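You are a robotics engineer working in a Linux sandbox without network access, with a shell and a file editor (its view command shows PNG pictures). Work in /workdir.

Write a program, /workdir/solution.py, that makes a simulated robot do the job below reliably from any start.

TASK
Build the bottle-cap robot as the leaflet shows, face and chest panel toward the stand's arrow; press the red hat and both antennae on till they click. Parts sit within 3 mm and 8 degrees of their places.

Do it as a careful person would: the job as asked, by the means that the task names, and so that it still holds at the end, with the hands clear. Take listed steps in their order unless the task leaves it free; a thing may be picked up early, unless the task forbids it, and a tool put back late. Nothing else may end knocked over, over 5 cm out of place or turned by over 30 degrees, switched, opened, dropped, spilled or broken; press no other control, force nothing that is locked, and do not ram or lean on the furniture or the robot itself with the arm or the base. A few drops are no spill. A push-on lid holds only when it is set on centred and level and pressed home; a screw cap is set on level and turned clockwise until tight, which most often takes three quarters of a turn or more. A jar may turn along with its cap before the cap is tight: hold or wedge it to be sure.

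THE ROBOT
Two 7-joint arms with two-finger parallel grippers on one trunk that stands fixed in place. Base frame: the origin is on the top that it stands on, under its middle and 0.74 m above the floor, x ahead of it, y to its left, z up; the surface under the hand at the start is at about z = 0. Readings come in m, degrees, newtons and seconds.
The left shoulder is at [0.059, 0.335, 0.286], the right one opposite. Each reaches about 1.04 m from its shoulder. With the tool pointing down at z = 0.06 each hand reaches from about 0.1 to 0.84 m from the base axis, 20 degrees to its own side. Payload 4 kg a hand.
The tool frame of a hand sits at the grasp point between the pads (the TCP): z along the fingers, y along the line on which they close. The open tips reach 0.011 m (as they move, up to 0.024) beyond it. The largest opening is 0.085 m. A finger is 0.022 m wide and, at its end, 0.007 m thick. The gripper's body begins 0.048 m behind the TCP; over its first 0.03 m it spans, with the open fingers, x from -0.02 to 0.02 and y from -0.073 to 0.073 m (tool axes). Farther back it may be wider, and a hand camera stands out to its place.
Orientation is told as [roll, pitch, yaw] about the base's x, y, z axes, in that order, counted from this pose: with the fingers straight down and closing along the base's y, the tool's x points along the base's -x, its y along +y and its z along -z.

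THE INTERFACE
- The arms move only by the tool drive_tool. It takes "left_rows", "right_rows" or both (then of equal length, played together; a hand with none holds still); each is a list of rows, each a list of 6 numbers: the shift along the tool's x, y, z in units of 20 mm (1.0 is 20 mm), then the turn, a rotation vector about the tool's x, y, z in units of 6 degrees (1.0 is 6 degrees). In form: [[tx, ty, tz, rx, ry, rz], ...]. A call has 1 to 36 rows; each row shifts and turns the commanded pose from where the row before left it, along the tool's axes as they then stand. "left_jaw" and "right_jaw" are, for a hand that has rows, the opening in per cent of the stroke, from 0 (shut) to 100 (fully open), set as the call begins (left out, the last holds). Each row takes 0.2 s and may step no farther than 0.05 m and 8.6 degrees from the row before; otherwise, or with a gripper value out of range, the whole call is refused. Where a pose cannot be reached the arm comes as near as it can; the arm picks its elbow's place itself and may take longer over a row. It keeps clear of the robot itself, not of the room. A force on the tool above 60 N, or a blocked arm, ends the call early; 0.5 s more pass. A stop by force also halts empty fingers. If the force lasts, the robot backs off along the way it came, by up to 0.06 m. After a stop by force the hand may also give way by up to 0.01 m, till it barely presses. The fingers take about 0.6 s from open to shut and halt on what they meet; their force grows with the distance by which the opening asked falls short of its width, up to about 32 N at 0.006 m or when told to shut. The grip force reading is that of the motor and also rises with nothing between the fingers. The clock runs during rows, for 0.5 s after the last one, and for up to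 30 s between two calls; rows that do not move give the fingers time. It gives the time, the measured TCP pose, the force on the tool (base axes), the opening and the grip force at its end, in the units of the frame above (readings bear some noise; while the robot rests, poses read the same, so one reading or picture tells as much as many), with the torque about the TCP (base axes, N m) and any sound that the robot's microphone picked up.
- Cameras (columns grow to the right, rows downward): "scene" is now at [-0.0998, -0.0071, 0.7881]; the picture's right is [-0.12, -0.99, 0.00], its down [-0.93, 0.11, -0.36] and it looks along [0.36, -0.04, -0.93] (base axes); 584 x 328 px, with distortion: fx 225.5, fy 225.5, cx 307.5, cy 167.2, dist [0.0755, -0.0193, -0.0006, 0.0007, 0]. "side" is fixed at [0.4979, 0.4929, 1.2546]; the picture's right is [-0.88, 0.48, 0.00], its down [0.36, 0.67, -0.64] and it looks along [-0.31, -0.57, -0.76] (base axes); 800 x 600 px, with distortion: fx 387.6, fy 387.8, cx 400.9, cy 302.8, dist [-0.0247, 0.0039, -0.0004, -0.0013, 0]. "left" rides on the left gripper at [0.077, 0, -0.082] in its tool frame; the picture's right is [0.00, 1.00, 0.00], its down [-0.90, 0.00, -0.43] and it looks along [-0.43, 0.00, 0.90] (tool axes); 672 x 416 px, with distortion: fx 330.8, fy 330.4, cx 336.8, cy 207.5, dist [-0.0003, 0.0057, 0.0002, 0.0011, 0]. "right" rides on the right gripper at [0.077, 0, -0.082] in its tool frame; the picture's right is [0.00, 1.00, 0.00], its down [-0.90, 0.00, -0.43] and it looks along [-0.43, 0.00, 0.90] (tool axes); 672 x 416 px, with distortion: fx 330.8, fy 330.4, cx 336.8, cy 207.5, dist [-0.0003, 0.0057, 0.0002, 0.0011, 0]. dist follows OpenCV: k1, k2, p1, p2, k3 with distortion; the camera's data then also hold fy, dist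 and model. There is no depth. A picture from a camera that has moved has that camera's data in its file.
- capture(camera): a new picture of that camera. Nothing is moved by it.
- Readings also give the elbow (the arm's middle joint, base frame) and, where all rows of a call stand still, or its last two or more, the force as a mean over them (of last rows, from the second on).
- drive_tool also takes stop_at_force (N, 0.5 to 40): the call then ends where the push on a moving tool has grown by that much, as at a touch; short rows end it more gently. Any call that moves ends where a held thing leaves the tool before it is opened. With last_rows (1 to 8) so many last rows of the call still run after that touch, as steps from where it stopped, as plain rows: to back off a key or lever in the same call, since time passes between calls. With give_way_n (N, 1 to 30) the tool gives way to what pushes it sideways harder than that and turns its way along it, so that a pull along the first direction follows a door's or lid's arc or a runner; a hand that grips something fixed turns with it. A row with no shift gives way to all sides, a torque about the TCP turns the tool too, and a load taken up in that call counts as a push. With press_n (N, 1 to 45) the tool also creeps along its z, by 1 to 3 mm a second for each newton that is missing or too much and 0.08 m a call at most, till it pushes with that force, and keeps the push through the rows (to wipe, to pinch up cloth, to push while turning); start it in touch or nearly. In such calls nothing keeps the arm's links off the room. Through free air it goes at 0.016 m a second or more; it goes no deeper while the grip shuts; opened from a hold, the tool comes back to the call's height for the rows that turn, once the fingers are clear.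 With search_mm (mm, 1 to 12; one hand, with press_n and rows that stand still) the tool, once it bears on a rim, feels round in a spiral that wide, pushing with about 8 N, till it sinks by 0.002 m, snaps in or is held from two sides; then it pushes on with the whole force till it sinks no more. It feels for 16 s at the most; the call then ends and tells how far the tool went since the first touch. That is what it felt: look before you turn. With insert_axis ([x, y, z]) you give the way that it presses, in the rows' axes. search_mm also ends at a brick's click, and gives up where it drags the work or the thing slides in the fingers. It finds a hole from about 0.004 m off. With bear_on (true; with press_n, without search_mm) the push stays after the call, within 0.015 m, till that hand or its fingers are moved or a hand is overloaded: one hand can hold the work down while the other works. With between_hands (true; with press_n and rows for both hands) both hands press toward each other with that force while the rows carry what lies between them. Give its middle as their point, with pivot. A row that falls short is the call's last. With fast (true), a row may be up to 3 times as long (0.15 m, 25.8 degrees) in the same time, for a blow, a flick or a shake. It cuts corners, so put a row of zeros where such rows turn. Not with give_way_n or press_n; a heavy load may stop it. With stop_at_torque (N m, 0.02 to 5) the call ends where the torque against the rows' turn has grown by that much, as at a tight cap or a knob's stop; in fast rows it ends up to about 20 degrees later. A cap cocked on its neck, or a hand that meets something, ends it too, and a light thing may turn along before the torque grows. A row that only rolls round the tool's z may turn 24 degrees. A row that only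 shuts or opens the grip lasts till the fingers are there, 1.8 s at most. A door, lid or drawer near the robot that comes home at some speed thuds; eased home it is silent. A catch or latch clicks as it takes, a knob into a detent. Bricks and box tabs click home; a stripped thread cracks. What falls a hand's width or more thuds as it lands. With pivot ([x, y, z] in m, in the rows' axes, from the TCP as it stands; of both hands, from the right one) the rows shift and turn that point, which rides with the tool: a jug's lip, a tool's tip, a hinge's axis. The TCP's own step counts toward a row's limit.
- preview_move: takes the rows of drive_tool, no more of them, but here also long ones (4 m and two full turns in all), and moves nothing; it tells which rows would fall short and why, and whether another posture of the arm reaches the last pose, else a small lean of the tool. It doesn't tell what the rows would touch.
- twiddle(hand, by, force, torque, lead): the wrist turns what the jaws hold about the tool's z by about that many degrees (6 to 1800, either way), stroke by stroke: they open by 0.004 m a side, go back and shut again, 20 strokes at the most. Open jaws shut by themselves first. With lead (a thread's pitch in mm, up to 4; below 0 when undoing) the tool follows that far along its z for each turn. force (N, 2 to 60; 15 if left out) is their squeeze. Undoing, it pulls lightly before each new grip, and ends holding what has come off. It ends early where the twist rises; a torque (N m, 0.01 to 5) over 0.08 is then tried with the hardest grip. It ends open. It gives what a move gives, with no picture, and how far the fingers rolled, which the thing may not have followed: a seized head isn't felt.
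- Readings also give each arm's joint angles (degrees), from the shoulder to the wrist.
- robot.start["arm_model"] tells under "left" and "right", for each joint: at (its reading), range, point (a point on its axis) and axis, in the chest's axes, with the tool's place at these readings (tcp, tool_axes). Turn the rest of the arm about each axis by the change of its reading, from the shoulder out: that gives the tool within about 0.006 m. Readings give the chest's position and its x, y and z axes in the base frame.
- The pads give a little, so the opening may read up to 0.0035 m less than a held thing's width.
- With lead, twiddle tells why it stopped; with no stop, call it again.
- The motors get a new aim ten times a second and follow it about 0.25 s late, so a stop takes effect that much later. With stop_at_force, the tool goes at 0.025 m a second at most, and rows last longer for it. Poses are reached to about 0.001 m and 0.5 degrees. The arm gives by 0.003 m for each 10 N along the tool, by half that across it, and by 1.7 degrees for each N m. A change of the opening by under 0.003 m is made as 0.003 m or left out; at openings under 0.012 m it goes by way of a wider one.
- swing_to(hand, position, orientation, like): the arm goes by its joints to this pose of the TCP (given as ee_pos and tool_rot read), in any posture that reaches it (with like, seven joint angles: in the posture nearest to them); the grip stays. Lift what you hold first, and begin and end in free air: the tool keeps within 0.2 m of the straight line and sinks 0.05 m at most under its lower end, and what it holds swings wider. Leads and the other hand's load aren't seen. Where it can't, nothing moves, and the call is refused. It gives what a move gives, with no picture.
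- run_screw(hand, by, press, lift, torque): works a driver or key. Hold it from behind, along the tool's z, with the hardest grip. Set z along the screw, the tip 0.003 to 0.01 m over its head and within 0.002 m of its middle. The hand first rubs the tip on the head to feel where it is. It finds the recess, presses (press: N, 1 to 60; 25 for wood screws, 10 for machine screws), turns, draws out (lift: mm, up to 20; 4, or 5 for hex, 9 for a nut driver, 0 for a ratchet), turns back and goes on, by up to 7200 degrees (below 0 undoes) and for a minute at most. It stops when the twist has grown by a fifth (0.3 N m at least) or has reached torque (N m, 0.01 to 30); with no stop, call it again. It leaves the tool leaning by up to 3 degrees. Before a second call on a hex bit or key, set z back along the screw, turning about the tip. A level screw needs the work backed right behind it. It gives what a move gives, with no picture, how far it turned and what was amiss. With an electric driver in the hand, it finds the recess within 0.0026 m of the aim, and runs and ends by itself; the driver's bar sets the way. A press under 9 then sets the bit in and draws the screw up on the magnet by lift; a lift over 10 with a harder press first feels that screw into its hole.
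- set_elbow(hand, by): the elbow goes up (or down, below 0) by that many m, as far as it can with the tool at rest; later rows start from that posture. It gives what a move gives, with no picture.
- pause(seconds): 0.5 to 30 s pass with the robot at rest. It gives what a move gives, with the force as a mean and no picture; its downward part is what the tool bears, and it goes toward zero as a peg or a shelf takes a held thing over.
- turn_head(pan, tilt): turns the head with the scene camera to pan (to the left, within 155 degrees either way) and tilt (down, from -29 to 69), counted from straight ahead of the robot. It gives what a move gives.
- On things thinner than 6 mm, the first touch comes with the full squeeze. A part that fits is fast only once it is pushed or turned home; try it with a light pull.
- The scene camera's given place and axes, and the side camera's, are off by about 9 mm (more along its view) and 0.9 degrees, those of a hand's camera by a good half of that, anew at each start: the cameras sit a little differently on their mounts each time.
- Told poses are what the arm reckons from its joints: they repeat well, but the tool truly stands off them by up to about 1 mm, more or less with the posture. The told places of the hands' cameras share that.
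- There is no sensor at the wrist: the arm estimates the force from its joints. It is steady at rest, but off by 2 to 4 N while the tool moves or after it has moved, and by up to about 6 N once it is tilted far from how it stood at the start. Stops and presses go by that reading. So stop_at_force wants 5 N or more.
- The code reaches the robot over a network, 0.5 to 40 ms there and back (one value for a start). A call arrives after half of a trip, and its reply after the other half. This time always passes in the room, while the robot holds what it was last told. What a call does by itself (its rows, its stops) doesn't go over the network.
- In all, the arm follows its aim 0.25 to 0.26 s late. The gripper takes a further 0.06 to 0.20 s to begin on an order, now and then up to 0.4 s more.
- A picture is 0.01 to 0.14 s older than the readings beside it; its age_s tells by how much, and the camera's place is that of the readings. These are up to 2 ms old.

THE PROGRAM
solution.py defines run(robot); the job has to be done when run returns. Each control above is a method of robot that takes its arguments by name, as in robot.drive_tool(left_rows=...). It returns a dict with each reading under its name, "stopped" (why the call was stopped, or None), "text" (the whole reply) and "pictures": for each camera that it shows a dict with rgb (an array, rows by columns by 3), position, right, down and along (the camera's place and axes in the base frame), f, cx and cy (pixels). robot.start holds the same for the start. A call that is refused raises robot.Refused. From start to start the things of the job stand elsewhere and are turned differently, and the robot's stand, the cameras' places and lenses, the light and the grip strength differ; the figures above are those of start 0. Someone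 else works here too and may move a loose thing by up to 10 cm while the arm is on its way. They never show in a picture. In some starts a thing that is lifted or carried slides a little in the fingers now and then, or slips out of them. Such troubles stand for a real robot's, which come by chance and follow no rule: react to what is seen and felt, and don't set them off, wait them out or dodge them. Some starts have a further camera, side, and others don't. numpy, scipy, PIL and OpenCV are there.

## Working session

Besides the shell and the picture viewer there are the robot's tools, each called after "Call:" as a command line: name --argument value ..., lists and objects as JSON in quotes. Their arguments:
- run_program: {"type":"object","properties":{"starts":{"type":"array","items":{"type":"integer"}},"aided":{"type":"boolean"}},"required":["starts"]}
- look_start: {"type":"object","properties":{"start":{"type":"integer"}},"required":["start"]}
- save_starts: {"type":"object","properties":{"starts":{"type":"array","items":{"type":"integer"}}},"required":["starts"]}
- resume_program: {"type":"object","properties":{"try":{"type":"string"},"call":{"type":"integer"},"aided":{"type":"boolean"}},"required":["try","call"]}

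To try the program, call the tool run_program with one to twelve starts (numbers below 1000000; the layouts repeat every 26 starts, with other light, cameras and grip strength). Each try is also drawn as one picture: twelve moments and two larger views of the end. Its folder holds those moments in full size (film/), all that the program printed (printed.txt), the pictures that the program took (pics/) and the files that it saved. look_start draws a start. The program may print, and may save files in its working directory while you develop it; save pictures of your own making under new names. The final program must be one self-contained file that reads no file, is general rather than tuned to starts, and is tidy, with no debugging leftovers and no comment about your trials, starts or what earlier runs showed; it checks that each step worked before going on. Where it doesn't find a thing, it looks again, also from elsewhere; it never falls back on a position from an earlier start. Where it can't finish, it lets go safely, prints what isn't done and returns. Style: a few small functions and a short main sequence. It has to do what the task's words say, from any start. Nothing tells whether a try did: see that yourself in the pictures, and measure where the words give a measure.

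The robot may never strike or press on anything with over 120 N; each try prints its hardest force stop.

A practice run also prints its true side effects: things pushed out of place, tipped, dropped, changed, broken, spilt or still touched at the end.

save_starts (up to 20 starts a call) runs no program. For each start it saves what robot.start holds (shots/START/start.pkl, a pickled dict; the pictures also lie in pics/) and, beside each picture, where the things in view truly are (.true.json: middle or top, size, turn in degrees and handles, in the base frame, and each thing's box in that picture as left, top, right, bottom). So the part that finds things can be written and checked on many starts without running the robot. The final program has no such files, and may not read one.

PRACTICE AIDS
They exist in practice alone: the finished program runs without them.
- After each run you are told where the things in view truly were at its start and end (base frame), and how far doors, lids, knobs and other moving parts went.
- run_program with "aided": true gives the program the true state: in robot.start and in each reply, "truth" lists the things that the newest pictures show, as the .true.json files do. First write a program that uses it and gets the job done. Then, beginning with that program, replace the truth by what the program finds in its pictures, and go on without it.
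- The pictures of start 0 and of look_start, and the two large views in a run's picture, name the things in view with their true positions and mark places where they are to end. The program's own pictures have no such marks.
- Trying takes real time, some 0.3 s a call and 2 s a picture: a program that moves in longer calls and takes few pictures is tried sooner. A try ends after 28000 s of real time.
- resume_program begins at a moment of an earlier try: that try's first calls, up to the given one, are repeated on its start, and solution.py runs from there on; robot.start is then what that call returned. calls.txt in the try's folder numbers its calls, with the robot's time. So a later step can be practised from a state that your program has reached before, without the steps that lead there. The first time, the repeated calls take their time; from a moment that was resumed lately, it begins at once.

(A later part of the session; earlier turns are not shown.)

Call:
run_program --starts '[111,112,113,114,115,116,117,118,119,120,121,122]'

```text
start 111: the program ran to its end; ended at 1149 s after 719 calls; force stops 0; side effects: none; picture: runs/039_start111/film.png
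truly, at the start (base frame, m): robot stand middle [0.298, 0.049, 0.051], turned 146.0 degrees; wide bottle cap middle [0.339, 0.191, 0.011], turned -92.0 degrees; blue leg piece middle [0.241, 0.189, 0.016], turned -92.0 degrees; orange leg piece middle [0.247, 0.399, 0.016], turned -92.0 degrees; robot arm middle [0.239, -0.169, 0.035], turned -93.0 degrees; wide bottle cap middle [0.341, 0.271, 0.011], turned -92.0 degrees; blue leg piece middle [0.245, 0.329, 0.016], turned -92.0 degrees; orange leg piece middle [0.243, 0.259, 0.016], turned -92.0 degrees; robot arm middle [0.265, -0.415, 0.014], turned 89.0 degrees; robot body middle [0.339, -0.227, 0.067], turned -93.0 degrees; bottle cap middle [0.344, 0.361, 0.01], turned -92.0 degrees; robot head middle [0.331, -0.374, 0.024], turned -93.0 degrees; antenna middle [0.275, -0.329, 0.01], turned -93.0 degrees; antenna middle [0.204, -0.349, 0.01], turned -33.0 degrees; toothpaste cap middle [0.264, -0.271, 0.013], turned 45.0 degrees; robot leaflet middle [0.531, -0.225, 0.133], turned -89.0 degrees
truly, at the end (base frame, m): robot stand middle [0.298, 0.048, 0.051], turned 146.0 degrees; wide bottle cap middle [0.316, 0.036, 0.025], turned 132.0 degrees; orange leg piece middle [0.279, 0.061, 0.068], turned -168.0 degrees; robot arm middle [0.342, 0.021, 0.126], turned -16.0 degrees; wide bottle cap middle [0.28, 0.06, 0.025], turned -164.0 degrees; blue leg piece middle [0.28, 0.06, 0.044], turned 110.0 degrees; robot arm middle [0.253, 0.077, 0.126], turned -101.0 degrees; robot body middle [0.298, 0.049, 0.143], turned 147.0 degrees; robot head middle [0.298, 0.049, 0.177], turned 147.0 degrees; antenna middle [0.317, 0.036, 0.209], turned -44.0 degrees; antenna middle [0.28, 0.061, 0.209], turned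 77.0 degrees; toothpaste cap middle [0.298, 0.049, 0.206], turned -154.0 degrees

start 112: the program ran to its end; ended at 1298 s after 817 calls; force stops 0; side effects: none; picture: runs/039_start112/film.png
truly, at the start (base frame, m): robot stand middle [0.394, -0.166, 0.051], turned -28.0 degrees; wide bottle cap middle [0.375, 0.024, 0.011], turned -90.0 degrees; blue leg piece middle [0.276, 0.02, 0.016], turned -90.0 degrees; orange leg piece middle [0.278, 0.23, 0.016], turned -90.0 degrees; robot arm middle [0.286, -0.311, 0.035], turned -89.0 degrees; wide bottle cap middle [0.375, 0.104, 0.011], turned -90.0 degrees; blue leg piece middle [0.278, 0.16, 0.016], turned -90.0 degrees; orange leg piece middle [0.277, 0.09, 0.016], turned -90.0 degrees; robot arm middle [0.303, -0.412, 0.014], turned -119.0 degrees; robot body middle [0.389, -0.363, 0.067], turned -89.0 degrees; bottle cap middle [0.376, 0.194, 0.01], turned -90.0 degrees; robot head middle [0.391, -0.51, 0.024], turned -89.0 degrees; antenna middle [0.2, -0.36, 0.006], turned -160.0 degrees; toothpaste cap middle [0.314, -0.557, 0.013], turned -48.0 degrees; robot leaflet middle [0.609, -0.408, 0.133], turned -85.0 degrees; beige parts tray middle [0.342, -0.426, 0.014], turned -89.0 degrees
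truly, at the end (base frame, m): robot stand middle [0.394, -0.166, 0.051], turned -28.0 degrees; blue leg piece middle [0.414, -0.176, 0.044], turned 134.0 degrees; orange leg piece middle [0.414, -0.176, 0.068], turned 149.0 degrees; robot arm middle [0.347, -0.141, 0.126], turned -56.0 degrees; wide bottle cap middle [0.375, -0.156, 0.025], turned -86.0 degrees; blue leg piece middle [0.375, -0.155, 0.044], turned -100.0 degrees; robot arm middle [0.441, -0.189, 0.126], turned -167.0 degrees; robot body middle [0.394, -0.165, 0.143], turned -28.0 degrees; bottle cap middle [0.394, -0.165, 0.151], turned 31.0 degrees; robot head middle [0.394, -0.164, 0.177], turned -28.0 degrees; antenna middle [0.413, -0.175, 0.209], turned -93.0 degrees; antenna middle [0.374, -0.154, 0.209], turned 139.0 degrees; toothpaste cap middle [0.394, -0.165, 0.206], turned 11.0 degrees
Trying again: the wide cap does not go on as it is held.
Trying again: the wide cap is not where it was.
Trying again: the left arm fell short.
Trying again: the left arm fell short.
Trying again: the head does not face the way of the arrow.

start 113: the program ran to its end; ended at 1083 s after 711 calls; force stops 0; side effects: none; picture: runs/039_start113/film.png
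truly, at the start (base frame, m): robot stand middle [0.285, -0.173, 0.051], turned 23.0 degrees; wide bottle cap middle [0.29, -0.007, 0.011], turned -98.0 degrees; blue leg piece middle [0.192, 0.001, 0.016], turned -98.0 degrees; orange leg piece middle [0.22, 0.209, 0.016], turned -98.0 degrees; robot arm middle [0.238, -0.355, 0.035], turned -93.0 degrees; wide bottle cap middle [0.3, 0.072, 0.011], turned -98.0 degrees; blue leg piece middle [0.211, 0.14, 0.016], turned -98.0 degrees; orange leg piece middle [0.201, 0.07, 0.016], turned -98.0 degrees; robot arm middle [0.184, -0.459, 0.02], turned 45.0 degrees; robot body middle [0.338, -0.413, 0.067], turned -93.0 degrees; bottle cap middle [0.312, 0.161, 0.01], turned -98.0 degrees; robot head middle [0.33, -0.56, 0.024], turned -93.0 degrees; antenna middle [0.241, -0.565, 0.01], turned 126.0 degrees; teal painting t-shirt middle [0.513, -0.08, 0.037], its own corners (two of the hem, then the upper outer ends) [[0.433, -0.079, 0.002], [0.507, -0.068, 0.001], [0.562, -0.173, 0.001], [0.459, 0.003, 0.001]], the middle of its top edge [0.597, -0.093, 0.005], 19% lying open; robot leaflet middle [0.54, -0.424, 0.133], turned -90.0 degrees; beige parts tray middle [0.286, -0.473, 0.014], turned -93.0 degrees
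truly, at the end (base frame, m): robot stand middle [0.284, -0.173, 0.051], turned 22.0 degrees; wide bottle cap middle [0.304, -0.165, 0.025], turned -36.0 degrees; blue leg piece middle [0.263, -0.182, 0.044], turned -151.0 degrees; orange leg piece middle [0.304, -0.165, 0.068], turned -7.0 degrees; robot arm middle [0.235, -0.193, 0.126], turned -13.0 degrees; wide bottle cap middle [0.263, -0.181, 0.025], turned 172.0 degrees; blue leg piece middle [0.304, -0.165, 0.044], turned 4.0 degrees; orange leg piece middle [0.263, -0.182, 0.068], turned -15.0 degrees; robot arm middle [0.333, -0.154, 0.126], turned 16.0 degrees; robot body middle [0.284, -0.173, 0.143], turned 22.0 degrees; robot head middle [0.284, -0.173, 0.177], turned 23.0 degrees; antenna middle [0.264, -0.181, 0.209], turned 115.0 degrees; antenna middle [0.305, -0.164, 0.209], turned -46.0 degrees; toothpaste cap middle [0.284, -0.173, 0.206], turned 176.0 degrees
Trying again: the fingers did not close on the antenna.
Trying again: the antenna is not where it was.

start 114: the program ran to its end; ended at 1122 s after 704 calls; force stops 0; side effects: none; picture: runs/039_start114/film.png
truly, at the start (base frame, m): robot stand middle [0.256, -0.214, 0.051], turned 20.0 degrees; wide bottle cap middle [0.327, -0.009, 0.011], turned -89.0 degrees; blue leg piece middle [0.23, -0.016, 0.016], turned -89.0 degrees; orange leg piece middle [0.225, 0.194, 0.016], turned -89.0 degrees; robot arm middle [0.242, -0.369, 0.035], turned -93.0 degrees; wide bottle cap middle [0.326, 0.071, 0.011], turned -89.0 degrees; blue leg piece middle [0.226, 0.124, 0.016], turned -89.0 degrees; orange leg piece middle [0.228, 0.054, 0.016], turned -89.0 degrees; robot body middle [0.343, -0.427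, 0.067], turned -93.0 degrees; bottle cap middle [0.323, 0.161, 0.01], turned -89.0 degrees; robot head middle [0.336, -0.574, 0.024], turned -93.0 degrees; antenna middle [0.255, -0.588, 0.01], turned 44.0 degrees; toothpaste cap middle [0.272, -0.511, 0.013], turned 176.0 degrees; robot leaflet middle [0.55, -0.515, 0.133], turned -88.0 degrees; teal painting t-shirt middle [0.513, -0.08, 0.037], its own corners (two of the hem, then the upper outer ends) [[0.433, -0.079, 0.002], [0.507, -0.068, 0.001], [0.562, -0.173, 0.001], [0.459, 0.003, 0.001]], the middle of its top edge [0.597, -0.093, 0.005], 19% lying open; beige parts tray middle [0.292, -0.486, 0.014], turned -93.0 degrees
truly, at the end (base frame, m): robot stand middle [0.255, -0.214, 0.051], turned 19.0 degrees; wide bottle cap middle [0.276, -0.207, 0.025], turned 19.0 degrees; blue leg piece middle [0.235, -0.221, 0.044], turned -12.0 degrees; robot arm middle [0.206, -0.231, 0.126], turned -54.0 degrees; wide bottle cap middle [0.234, -0.221, 0.025], turned 107.0 degrees; blue leg piece middle [0.276, -0.207, 0.044], turned 21.0 degrees; robot arm middle [0.306, -0.198, 0.126], turned 0.0 degrees; robot body middle [0.256, -0.214, 0.143], turned 19.0 degrees; robot head middle [0.256, -0.215, 0.177], turned 20.0 degrees; antenna middle [0.235, -0.222, 0.209], turned 118.0 degrees; antenna middle [0.277, -0.207, 0.209], turned 26.0 degrees; toothpaste cap middle [0.256, -0.214, 0.206], turned -163.0 degrees

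start 115: the program ran to its end; ended at 1205 s after 739 calls; force stops 0; side effects: none; picture: runs/039_start115/film.png
truly, at the start (base frame, m): robot stand middle [0.233, 0.01, 0.051], turned -59.0 degrees; wide bottle cap middle [0.325, 0.189, 0.011], turned -80.0 degrees; blue leg piece middle [0.229, 0.168, 0.016], turned -80.0 degrees; orange leg piece middle [0.193, 0.375, 0.016], turned -80.0 degrees; robot arm middle [0.229, -0.15, 0.035], turned -90.0 degrees; wide bottle cap middle [0.311, 0.268, 0.011], turned -80.0 degrees; blue leg piece middle [0.205, 0.306, 0.016], turned -80.0 degrees; orange leg piece middle [0.217, 0.237, 0.016], turned -80.0 degrees; robot arm middle [0.07, -0.196, 0.01], turned -84.0 degrees; robot body middle [0.332, -0.203, 0.067], turned -90.0 degrees; bottle cap middle [0.296, 0.357, 0.01], turned -80.0 degrees; robot head middle [0.332, -0.35, 0.024], turned -90.0 degrees; antenna middle [0.145, -0.212, 0.006], turned -13.0 degrees; antenna middle [0.271, -0.274, 0.01], turned 58.0 degrees; toothpaste cap middle [0.188, -0.364, 0.013], turned 83.0 degrees; robot leaflet middle [0.535, -0.267, 0.133], turned -97.0 degrees
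truly, at the end (base frame, m): robot stand middle [0.233, 0.011, 0.051], turned -60.0 degrees; wide bottle cap middle [0.221, 0.031, 0.025], turned 3.0 degrees; blue leg piece middle [0.222, 0.03, 0.044], turned -117.0 degrees; robot arm middle [0.206, 0.055, 0.126], turned 1.0 degrees; wide bottle cap middle [0.244, -0.009, 0.025], turned 151.0 degrees; blue leg piece middle [0.244, -0.008, 0.044], turned -64.0 degrees; robot arm middle [0.26, -0.034, 0.126], turned -121.0 degrees; robot body middle [0.233, 0.011, 0.143], turned -59.0 degrees; robot head middle [0.233, 0.01, 0.177], turned -60.0 degrees; antenna middle [0.244, -0.009, 0.209], turned -71.0 degrees; antenna middle [0.221, 0.029, 0.209], turned 121.0 degrees; toothpaste cap middle [0.233, 0.011, 0.206], turned 66.0 degrees
Trying again: the wide cap is not where it was.
Trying again: there is no room to take the antenna that way.
Trying again: the head does not face the way of the arrow.

start 116: the program ran to its end; ended at 969 s after 658 calls; force stops 0; side effects: none; picture: runs/039_start116/film.png
truly, at the start (base frame, m): robot stand middle [0.317, -0.212, 0.051], turned 115.0 degrees; wide bottle cap middle [0.326, -0.004, 0.011], turned -81.0 degrees; blue leg piece middle [0.23, -0.024, 0.016], turned -81.0 degrees; orange leg piece middle [0.196, 0.183, 0.016], turned -81.0 degrees; robot arm middle [0.237, -0.361, 0.035], turned -93.0 degrees; wide bottle cap middle [0.313, 0.075, 0.011], turned -81.0 degrees; blue leg piece middle [0.207, 0.114, 0.016], turned -81.0 degrees; orange leg piece middle [0.218, 0.045, 0.016], turned -81.0 degrees; robot body middle [0.337, -0.419, 0.067], turned -93.0 degrees; bottle cap middle [0.298, 0.164, 0.01], turned -81.0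 degrees; robot head middle [0.329, -0.566, 0.024], turned -93.0 degrees; antenna middle [0.259, -0.537, 0.01], turned 55.0 degrees; antenna middle [0.272, -0.486, 0.01], turned -55.0 degrees; teal painting t-shirt middle [0.513, -0.08, 0.037], its own corners (two of the hem, then the upper outer ends) [[0.433, -0.079, 0.002], [0.507, -0.068, 0.001], [0.562, -0.173, 0.001], [0.459, 0.003, 0.001]], the middle of its top edge [0.597, -0.093, 0.005], 19% lying open; grey parts tray middle [0.262, 0.087, 0.007], turned -81.0 degrees; robot leaflet middle [0.534, -0.468, 0.133], turned -86.0 degrees
truly, at the end (base frame, m): robot stand middle [0.317, -0.214, 0.051], turned 115.0 degrees; wide bottle cap middle [0.308, -0.194, 0.025], turned 178.0 degrees; blue leg piece middle [0.326, -0.234, 0.044], turned 55.0 degrees; orange leg piece middle [0.308, -0.195, 0.068], turned -100.0 degrees; robot arm middle [0.34, -0.263, 0.126], turned -10.0 degrees; wide bottle cap middle [0.326, -0.235, 0.025], turned -95.0 degrees; blue leg piece middle [0.308, -0.194, 0.044], turned 103.0 degrees; robot arm middle [0.297, -0.167, 0.126], turned 35.0 degrees; robot body middle [0.318, -0.215, 0.143], turned 114.0 degrees; bottle cap middle [0.318, -0.215, 0.151], turned 147.0 degrees; robot head middle [0.318, -0.215, 0.177], turned 115.0 degrees; antenna middle [0.327, -0.235, 0.209], turned -91.0 degrees; antenna middle [0.309, -0.196, 0.209], turned 102.0 degrees; toothpaste cap middle [0.318, -0.215, 0.206], turned -77.0 degrees

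start 117: the program ran to its end; ended at 1095 s after 706 calls; force stops 0; side effects: none; picture: runs/039_start117/film.png
truly, at the start (base frame, m): robot stand middle [0.213, 0.046, 0.051], turned -19.0 degrees; wide bottle cap middle [0.333, 0.196, 0.011], turned -90.0 degrees; blue leg piece middle [0.235, 0.192, 0.016], turned -90.0 degrees; orange leg piece middle [0.237, 0.402, 0.016], turned -90.0 degrees; robot arm middle [0.229, -0.15, 0.035], turned -90.0 degrees; wide bottle cap middle [0.334, 0.276, 0.011], turned -90.0 degrees; blue leg piece middle [0.236, 0.332, 0.016], turned -90.0 degrees; orange leg piece middle [0.236, 0.262, 0.016], turned -90.0 degrees; robot arm middle [0.16, -0.27, 0.017], turned -37.0 degrees; robot body middle [0.332, -0.203, 0.067], turned -90.0 degrees; bottle cap middle [0.334, 0.366, 0.01], turned -90.0 degrees; robot head middle [0.332, -0.35, 0.024], turned -90.0 degrees; antenna middle [0.223, -0.35, 0.01], turned 54.0 degrees; antenna middle [0.277, -0.247, 0.01], turned -167.0 degrees; toothpaste cap middle [0.092, -0.257, 0.009], turned 18.0 degrees; robot leaflet middle [0.539, -0.215, 0.133], turned -94.0 degrees
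truly, at the end (base frame, m): robot stand middle [0.213, 0.047, 0.051], turned -19.0 degrees; wide bottle cap middle [0.192, 0.054, 0.025], turned -2.0 degrees; blue leg piece middle [0.192, 0.054, 0.044], turned -38.0 degrees; orange leg piece middle [0.234, 0.039, 0.068], turned -169.0 degrees; robot arm middle [0.162, 0.064, 0.126], turned 157.0 degrees; wide bottle cap middle [0.233, 0.04, 0.025], turned 66.0 degrees; blue leg piece middle [0.233, 0.04, 0.044], turned -81.0 degrees; orange leg piece middle [0.192, 0.055, 0.068], turned -119.0 degrees; robot arm middle [0.261, 0.029, 0.126], turned -37.0 degrees; robot body middle [0.212, 0.047, 0.143], turned -20.0 degrees; bottle cap middle [0.211, 0.047, 0.151], turned 63.0 degrees; robot head middle [0.211, 0.047, 0.177], turned -21.0 degrees; antenna middle [0.191, 0.055, 0.209], turned -33.0 degrees; antenna middle [0.232, 0.039, 0.209], turned -79.0 degrees; toothpaste cap middle [0.212, 0.047, 0.206], turned -14.0 degrees

start 118: the program ran to its end; ended at 1278 s after 775 calls; force stops 0; side effects: none; picture: runs/039_start118/film.png
truly, at the start (base frame, m): robot stand middle [0.283, 0.025, 0.051], turned 23.0 degrees; wide bottle cap middle [0.306, 0.166, 0.011], turned -98.0 degrees; blue leg piece middle [0.208, 0.175, 0.016], turned -98.0 degrees; orange leg piece middle [0.238, 0.383, 0.016], turned -98.0 degrees; robot arm middle [0.229, -0.15, 0.035], turned -90.0 degrees; wide bottle cap middle [0.317, 0.246, 0.011], turned -98.0 degrees; blue leg piece middle [0.228, 0.314, 0.016], turned -98.0 degrees; orange leg piece middle [0.218, 0.245, 0.016], turned -98.0 degrees; robot arm middle [0.161, -0.382, 0.018], turned -115.0 degrees; robot body middle [0.332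, -0.203, 0.067], turned -90.0 degrees; bottle cap middle [0.33, 0.335, 0.01], turned -98.0 degrees; robot head middle [0.332, -0.35, 0.024], turned -90.0 degrees; antenna middle [0.162, -0.216, 0.006], turned 155.0 degrees; antenna middle [0.07, -0.248, 0.006], turned 173.0 degrees; toothpaste cap middle [0.254, -0.278, 0.013], turned -56.0 degrees; robot leaflet middle [0.55, -0.264, 0.133], turned -97.0 degrees
truly, at the end (base frame, m): robot stand middle [0.284, 0.025, 0.051], turned 23.0 degrees; wide bottle cap middle [0.264, 0.017, 0.025], turned 11.0 degrees; blue leg piece middle [0.265, 0.017, 0.044], turned 161.0 degrees; robot arm middle [0.237, 0.004, 0.126], turned 11.0 degrees; robot arm middle [0.334, 0.048, 0.126], turned -1.0 degrees; robot body middle [0.285, 0.026, 0.143], turned 24.0 degrees; robot head middle [0.285, 0.026, 0.177], turned 24.0 degrees; antenna middle [0.305, 0.035, 0.209], turned 96.0 degrees; antenna middle [0.265, 0.018, 0.209], turned -129.0 degrees; toothpaste cap middle [0.285, 0.026, 0.206], turned 148.0 degrees
Trying again: the head does not face the way of the arrow.

start 119: the program ran to its end; ended at 1363 s after 814 calls; force stops 0; side effects: none; picture: runs/039_start119/film.png
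truly, at the start (base frame, m): robot stand middle [0.229, 0.003, 0.051], turned 137.0 degrees; wide bottle cap middle [0.326, 0.194, 0.011], turned -85.0 degrees; blue leg piece middle [0.229, 0.181, 0.016], turned -85.0 degrees; orange leg piece middle [0.212, 0.391, 0.016], turned -85.0 degrees; robot arm middle [0.231, -0.149, 0.035], turned -91.0 degrees; wide bottle cap middle [0.32, 0.274, 0.011], turned -85.0 degrees; blue leg piece middle [0.218, 0.321, 0.016], turned -85.0 degrees; orange leg piece middle [0.224, 0.251, 0.016], turned -85.0 degrees; robot arm middle [0.214, -0.23, 0.014], turned -126.0 degrees; robot body middle [0.333, -0.204, 0.067], turned -91.0 degrees; bottle cap middle [0.313, 0.364, 0.01], turned -85.0 degrees; robot head middle [0.33, -0.351, 0.024], turned -91.0 degrees; antenna middle [0.268, -0.313, 0.01], turned 16.0 degrees; antenna middle [0.159, -0.302, 0.011], turned 175.0 degrees; toothpaste cap middle [0.256, -0.254, 0.013], turned -104.0 degrees; robot leaflet middle [0.544, -0.225, 0.133], turned -84.0 degrees
truly, at the end (base frame, m): robot stand middle [0.229, 0.002, 0.051], turned 137.0 degrees; wide bottle cap middle [0.244, -0.013, 0.025], turned -151.0 degrees; robot arm middle [0.267, -0.033, 0.126], turned -77.0 degrees; wide bottle cap middle [0.213, 0.017, 0.025], turned -103.0 degrees; blue leg piece middle [0.213, 0.017, 0.044], turned 125.0 degrees; robot arm middle [0.19, 0.038, 0.126], turned 37.0 degrees; robot body middle [0.229, 0.002, 0.143], turned 138.0 degrees; robot head middle [0.229, 0.002, 0.177], turned 138.0 degrees; antenna middle [0.245, -0.013, 0.209], turned -54.0 degrees; antenna middle [0.213, 0.017, 0.209], turned -106.0 degrees; toothpaste cap middle [0.229, 0.002, 0.206], turned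 -176.0 degrees
Trying again: the head is not where it was.
Trying again: the antenna slipped out of the fingers.
Trying again: the antenna is not where it was.
Trying again: the antenna slipped out of the fingers.

start 120: the program ran to its end; ended at 1207 s after 752 calls; force stops 0; side effects: none; picture: runs/039_start120/film.png
truly, at the start (base frame, m): robot stand middle [0.26, 0.037, 0.051], turned -148.0 degrees; wide bottle cap middle [0.333, 0.199, 0.011], turned -87.0 degrees; blue leg piece middle [0.236, 0.188, 0.016], turned -87.0 degrees; orange leg piece middle [0.223, 0.398, 0.016], turned -87.0 degrees; robot arm middle [0.244, -0.156, 0.035], turned -93.0 degrees; wide bottle cap middle [0.329, 0.279, 0.011], turned -87.0 degrees; blue leg piece middle [0.228, 0.328, 0.016], turned -87.0 degrees; orange leg piece middle [0.232, 0.258, 0.016], turned -87.0 degrees; robot arm middle [0.12, -0.238, 0.01], turned -162.0 degrees; robot body middle [0.344, -0.215, 0.067], turned -93.0 degrees; bottle cap middle [0.323, 0.369, 0.01], turned -87.0 degrees; robot head middle [0.336, -0.362, 0.024], turned -93.0 degrees; antenna middle [0.28, -0.254, 0.01], turned -63.0 degrees; antenna middle [0.224, -0.244, 0.01], turned 44.0 degrees; toothpaste cap middle [0.272, -0.405, 0.013], turned -179.0 degrees; robot leaflet middle [0.563, -0.301, 0.133], turned -92.0 degrees
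truly, at the end (base frame, m): robot stand middle [0.262, 0.039, 0.051], turned -148.0 degrees; wide bottle cap middle [0.28, 0.051, 0.025], turned -121.0 degrees; robot arm middle [0.307, 0.065, 0.126], turned 20.0 degrees; wide bottle cap middle [0.243, 0.027, 0.025], turned -123.0 degrees; blue leg piece middle [0.243, 0.027, 0.044], turned -122.0 degrees; robot arm middle [0.216, 0.01, 0.126], turned 139.0 degrees; robot body middle [0.261, 0.038, 0.143], turned -149.0 degrees; robot head middle [0.262, 0.039, 0.177], turned -148.0 degrees; antenna middle [0.28, 0.05, 0.209], turned 35.0 degrees; antenna middle [0.243, 0.027, 0.209], turned -17.0 degrees; toothpaste cap middle [0.261, 0.038, 0.206], turned 158.0 degrees
Trying again: there is no room to take the antenna that way.

start 121: the program ran to its end; ended at 1159 s after 748 calls; force stops 0; side effects: none; picture: runs/039_start121/film.png
truly, at the start (base frame, m): robot stand middle [0.297, -0.185, 0.051], turned 76.0 degrees; wide bottle cap middle [0.304, -0.004, 0.011], turned -93.0 degrees; blue leg piece middle [0.205, -0.003, 0.016], turned -93.0 degrees; orange leg piece middle [0.218, 0.206, 0.016], turned -93.0 degrees; robot arm middle [0.229, -0.35, 0.035], turned -90.0 degrees; wide bottle cap middle [0.308, 0.076, 0.011], turned -93.0 degrees; blue leg piece middle [0.214, 0.137, 0.016], turned -93.0 degrees; orange leg piece middle [0.21, 0.067, 0.016], turned -93.0 degrees; robot arm middle [0.167, -0.603, 0.01], turned 3.0 degrees; robot body middle [0.332, -0.403, 0.067], turned -90.0 degrees; bottle cap middle [0.313, 0.166, 0.01], turned -93.0 degrees; robot head middle [0.332, -0.55, 0.024], turned -90.0 degrees; antenna middle [0.199, -0.562, 0.01],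 turned 178.0 degrees; antenna middle [0.13, -0.412, 0.006], turned 21.0 degrees; toothpaste cap middle [0.272, -0.576, 0.013], turned -170.0 degrees; robot leaflet middle [0.553, -0.512, 0.133], turned -97.0 degrees
truly, at the end (base frame, m): robot stand middle [0.296, -0.187, 0.051], turned 76.0 degrees; wide bottle cap middle [0.302, -0.166, 0.025], turned 104.0 degrees; blue leg piece middle [0.291, -0.208, 0.044], turned -36.0 degrees; robot arm middle [0.283, -0.239, 0.126], turned -48.0 degrees; wide bottle cap middle [0.29, -0.209, 0.025], turned 165.0 degrees; blue leg piece middle [0.301, -0.166, 0.044], turned 108.0 degrees; orange leg piece middle [0.29, -0.209, 0.068], turned 163.0 degrees; robot arm middle [0.308, -0.137, 0.126], turned 40.0 degrees; robot body middle [0.295, -0.188, 0.143], turned 76.0 degrees; bottle cap middle [0.295, -0.188, 0.151], turned -149.0 degrees; robot head middle [0.295, -0.188, 0.177], turned 76.0 degrees; antenna middle [0.301, -0.167, 0.209], turned 106.0 degrees; antenna middle [0.29, -0.21, 0.209], turned -63.0 degrees; toothpaste cap middle [0.295, -0.188, 0.206], turned 133.0 degrees
Trying again: the head does not face the way of the arrow.

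start 122: the program ran to its end; ended at 1051 s after 709 calls; force stops 0; side effects: none; picture: runs/039_start122/film.png
truly, at the start (base frame, m): robot stand middle [0.297, -0.189, 0.051], turned 2.0 degrees; wide bottle cap middle [0.306, -0.009, 0.011], turned -97.0 degrees; blue leg piece middle [0.208, -0.003, 0.016], turned -97.0 degrees; orange leg piece middle [0.232, 0.206, 0.016], turned -97.0 degrees; robot arm middle [0.232, -0.356, 0.035], turned -91.0 degrees; wide bottle cap middle [0.315, 0.07, 0.011], turned -97.0 degrees; blue leg piece middle [0.224, 0.136, 0.016], turned -97.0 degrees; orange leg piece middle [0.216, 0.067, 0.016], turned -97.0 degrees; robot body middle [0.335, -0.411, 0.067], turned -91.0 degrees; bottle cap middle [0.325, 0.16, 0.01], turned -97.0 degrees; robot head middle [0.332, -0.558, 0.024], turned -91.0 degrees; antenna middle [0.267, -0.554, 0.01], turned 162.0 degrees; antenna middle [0.245, -0.496, 0.01], turned -66.0 degrees; teal painting t-shirt middle [0.513, -0.079, 0.037], its own corners (two of the hem, then the upper outer ends) [[0.433, -0.078, 0.002], [0.507, -0.068, 0.001], [0.562, -0.173, 0.001], [0.459, 0.004, 0.001]], the middle of its top edge [0.597, -0.093, 0.005], 19% lying open; robot leaflet middle [0.574, -0.428, 0.133], turned -89.0 degrees; beige parts tray middle [0.286, -0.472, 0.014], turned -91.0 degrees
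truly, at the end (base frame, m): robot stand middle [0.298, -0.189, 0.051], turned 2.0 degrees; wide bottle cap middle [0.32, -0.189, 0.025], turned 176.0 degrees; blue leg piece middle [0.277, -0.19, 0.044], turned 83.0 degrees; orange leg piece middle [0.321, -0.188, 0.068], turned 174.0 degrees; robot arm middle [0.245, -0.192, 0.126], turned -30.0 degrees; wide bottle cap middle [0.276, -0.19, 0.025], turned 104.0 degrees; blue leg piece middle [0.321, -0.188, 0.044], turned -177.0 degrees; orange leg piece middle [0.277, -0.19, 0.068], turned 170.0 degrees; robot arm middle [0.35, -0.186, 0.126], turned 7.0 degrees; robot body middle [0.297, -0.189, 0.143], turned 3.0 degrees; bottle cap middle [0.297, -0.189, 0.151], turned 72.0 degrees; robot head middle [0.297, -0.189, 0.177], turned 6.0 degrees; antenna middle [0.275, -0.191, 0.209], turned 148.0 degrees; antenna middle [0.319, -0.186, 0.209], turned 65.0 degrees; toothpaste cap middle [0.297, -0.189, 0.206], turned 78.0 degrees
```

```bash
cd /workdir && cmp solution.py runs/039_start122/solution.py && echo "solution.py = the file that was tried" && cat > t71.py <<'EOF'
import numpy as np
# x, y, z (mm) and yaw from the truth lines at the end: stand | body | head | hat | antennae | arms | leg parts
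T={
111:((298,48,146),(298,49,147),(298,49,147),(298,49),[(317,36),(280,61)],[(342,21),(253,77)],[(316,36),(279,61),(280,60)]),
112:((394,-166,-28),(394,-165,-28),(394,-164,-28),(394,-165),[(413,-175),(374,-154)],[(347,-141),(441,-189)],[(414,-176),(375,-156),(375,-155)]),
113:((284,-173,22),(284,-173,22),(284,-173,23),(284,-173),[(264,-181),(305,-164)],[(235,-193),(333,-154)],[(304,-165),(263,-182),(263,-181)]),
114:((255,-214,19),(256,-214,19),(256,-215,20),(256,-214),[(235,-222),(277,-207)],[(206,-231),(306,-198)],[(276,-207),(235,-221),(234,-221)]),
115:((233,11,-60),(233,11,-59),(233,10,-60),(233,11),[(244,-9),(221,29)],[(206,55),(260,-34)],[(221,31),(222,30),(244,-9),(244,-8)]),
116:((317,-214,115),(318,-215,114),(318,-215,115),(318,-215),[(327,-235),(309,-196)],[(340,-263),(297,-167)],[(308,-194),(326,-234),(308,-195),(326,-235)]),
117:((213,47,-19),(212,47,-20),(211,47,-21),(212,47),[(191,55),(232,39)],[(162,64),(261,29)],[(192,54),(234,39),(233,40),(192,55)]),
118:((284,25,23),(285,26,24),(285,26,24),(285,26),[(305,35),(265,18)],[(237,4),(334,48)],[(264,17),(265,17)]),
119:((229,2,137),(229,2,138),(229,2,138),(229,2),[(245,-13),(213,17)],[(267,-33),(190,38)],[(244,-13),(213,17)]),
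120:((262,39,-148),(261,38,-149),(262,39,-148),(261,38),[(280,50),(243,27)],[(307,65),(216,10)],[(280,51),(243,27)]),
121:((296,-187,76),(295,-188,76),(295,-188,76),(295,-188),[(301,-167),(290,-210)],[(283,-239),(308,-137)],[(302,-166),(291,-208),(290,-209),(301,-166)]),
122:((298,-189,2),(297,-189,3),(297,-189,6),(297,-189),[(275,-191),(319,-186)],[(245,-192),(350,-186)],[(320,-189),(277,-190),(321,-188),(276,-190)])}
def off(p,b,d):
    u=np.array([np.cos(np.radians(b[2])),np.sin(np.radians(b[2]))])
    return min(np.linalg.norm(np.array(p[:2])-b[:2]-s*d*u) for s in (1,-1))
for k,(s,b,h,hat,an,ar,lg) in T.items():
    print(k,'legs %.1f body %.1f/%d° arms %.1f head %.1f/%d° hat %.1f antennae %.1f'%(max(off(p,s,22.1) for p in lg),off(b,s,0),b[2]-s[2],max(off(p,b,53.2) for p in ar),off(h,b,0),h[2]-s[2],off(hat,h,0),max(off(p,h,22.1) for p in an)))
EOF
python3 t71.py; ls runs/039_start111/pics | tail -4; ls runs/039_start111/film; python3 - <<'EOF'
import cv2,glob,numpy as np
rows=[]
for r in sorted(glob.glob('/workdir/runs/039_*')):
    fs=sorted(glob.glob(r+'/pics/*.png'))[-3:]
    im=np.hstack([cv2.resize(cv2.imread(f)[::-1,::-1][90:416,200:472],(200,240),interpolation=cv2.INTER_AREA) for f in fs]); cv2.putText(im,r[-3:],(4,234),0,.6,(0,0,255),2); rows.append(im)
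cv2.imwrite('/workdir/v/end.png',np.vstack([np.hstack(rows[k:k+3]) for k in range(0,12,3)]))
EOF
```

```text
solution.py = the file that was tried
111 legs 0.9 body 1.0/1° arms 1.2 head 0.0/1° hat 0.0 antennae 1.1
112 legs 0.8 body 1.0/0° arms 1.0 head 1.0/0° hat 1.0 antennae 0.8
113 legs 0.9 body 0.0/0° arms 1.0 head 0.0/1° hat 0.0 antennae 0.8
114 legs 0.9 body 1.0/0° arms 1.4 head 1.0/1° hat 1.0 antennae 0.6
115 legs 1.3 body 0.0/1° arms 1.7 head 1.0/0° hat 1.0 antennae 1.0
116 legs 1.1 body 1.4/-1° arms 0.9 head 0.0/0° hat 0.0 antennae 1.1
117 legs 0.9 body 1.0/-1° arms 1.2 head 1.0/-2° hat 1.0 antennae 0.6
118 legs 1.5 body 1.4/1° arms 0.7 head 0.0/1° hat 0.0 antennae 1.0
119 legs 1.2 body 0.0/1° arms 1.6 head 0.0/1° hat 0.0 antennae 0.5
120 legs 0.8 body 1.4/-1° arms 0.8 head 1.4/0° hat 1.4 antennae 1.0
121 legs 0.9 body 1.4/0° arms 1.1 head 0.0/0° hat 0.0 antennae 0.8
122 legs 1.1 body 1.0/1° arms 1.1 head 0.0/4° hat 0.0 antennae 0.7
770_left.json
770_left.png
774_left.json
774_left.png
00_0s.png
01_36s.png
02_74s.png
03_114s.png
04_196s.png
05_274s.png
06_392s.png
07_539s.png
08_745s.png
09_873s.png
10_1024s.png
11_1149s.png
```

View /workdir/v/end.png

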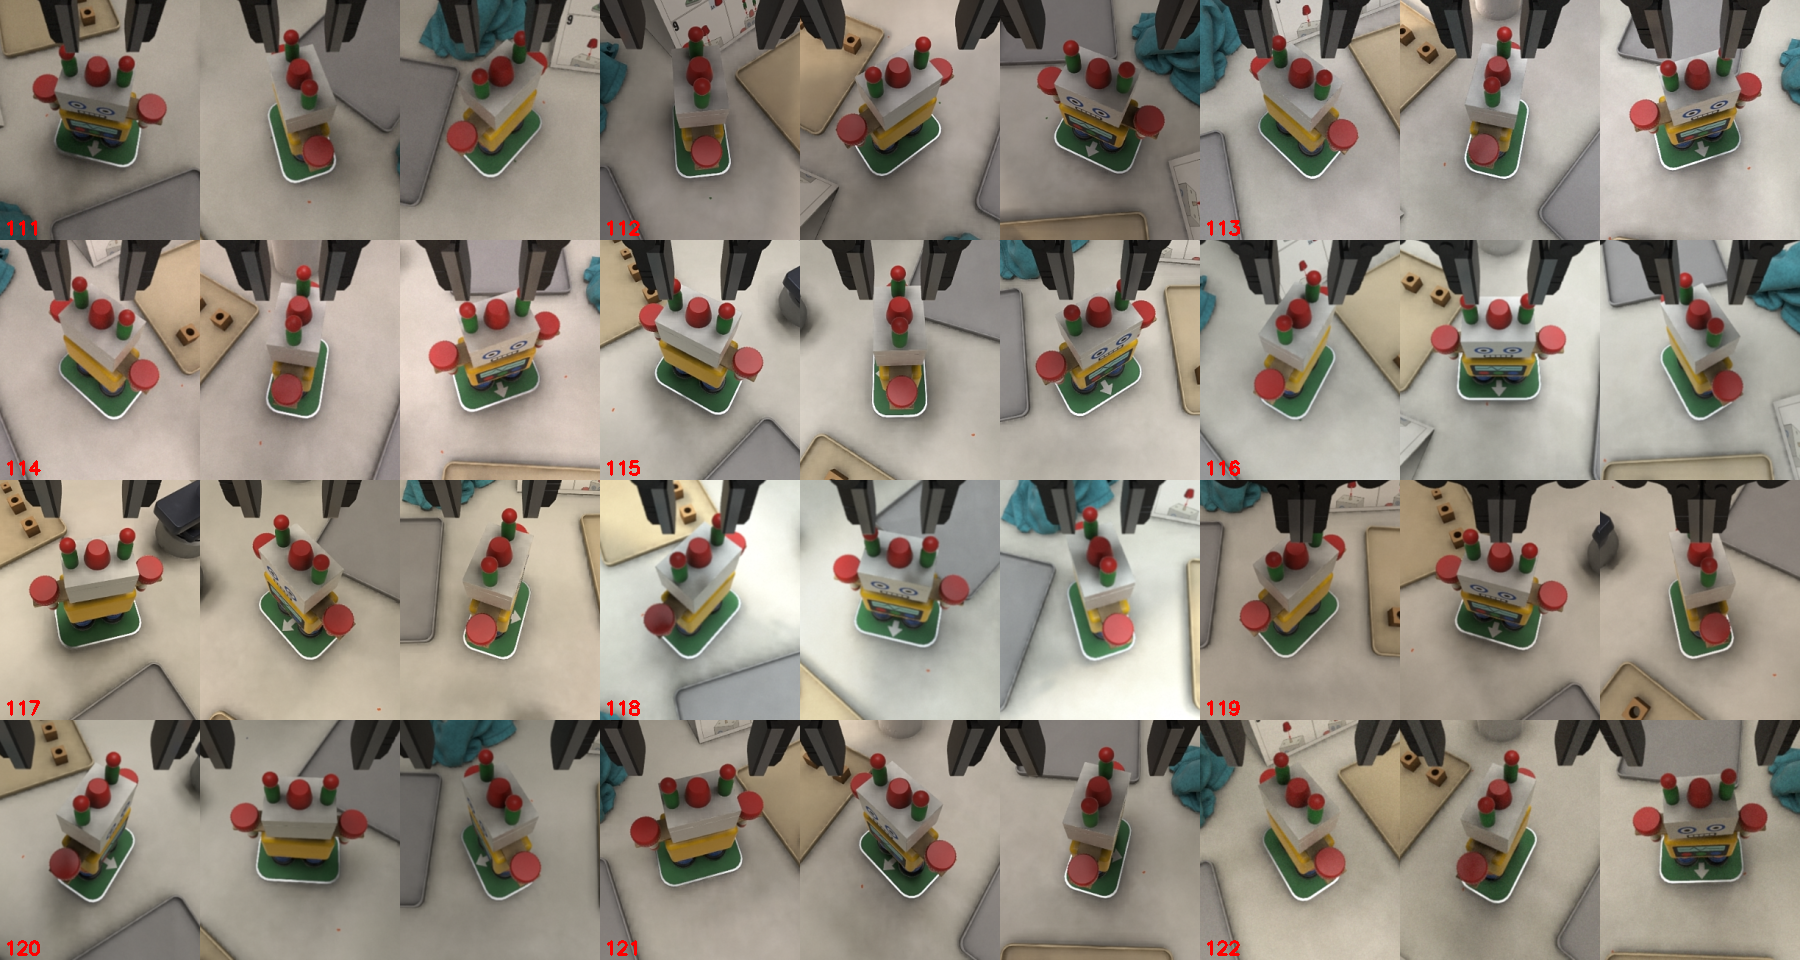

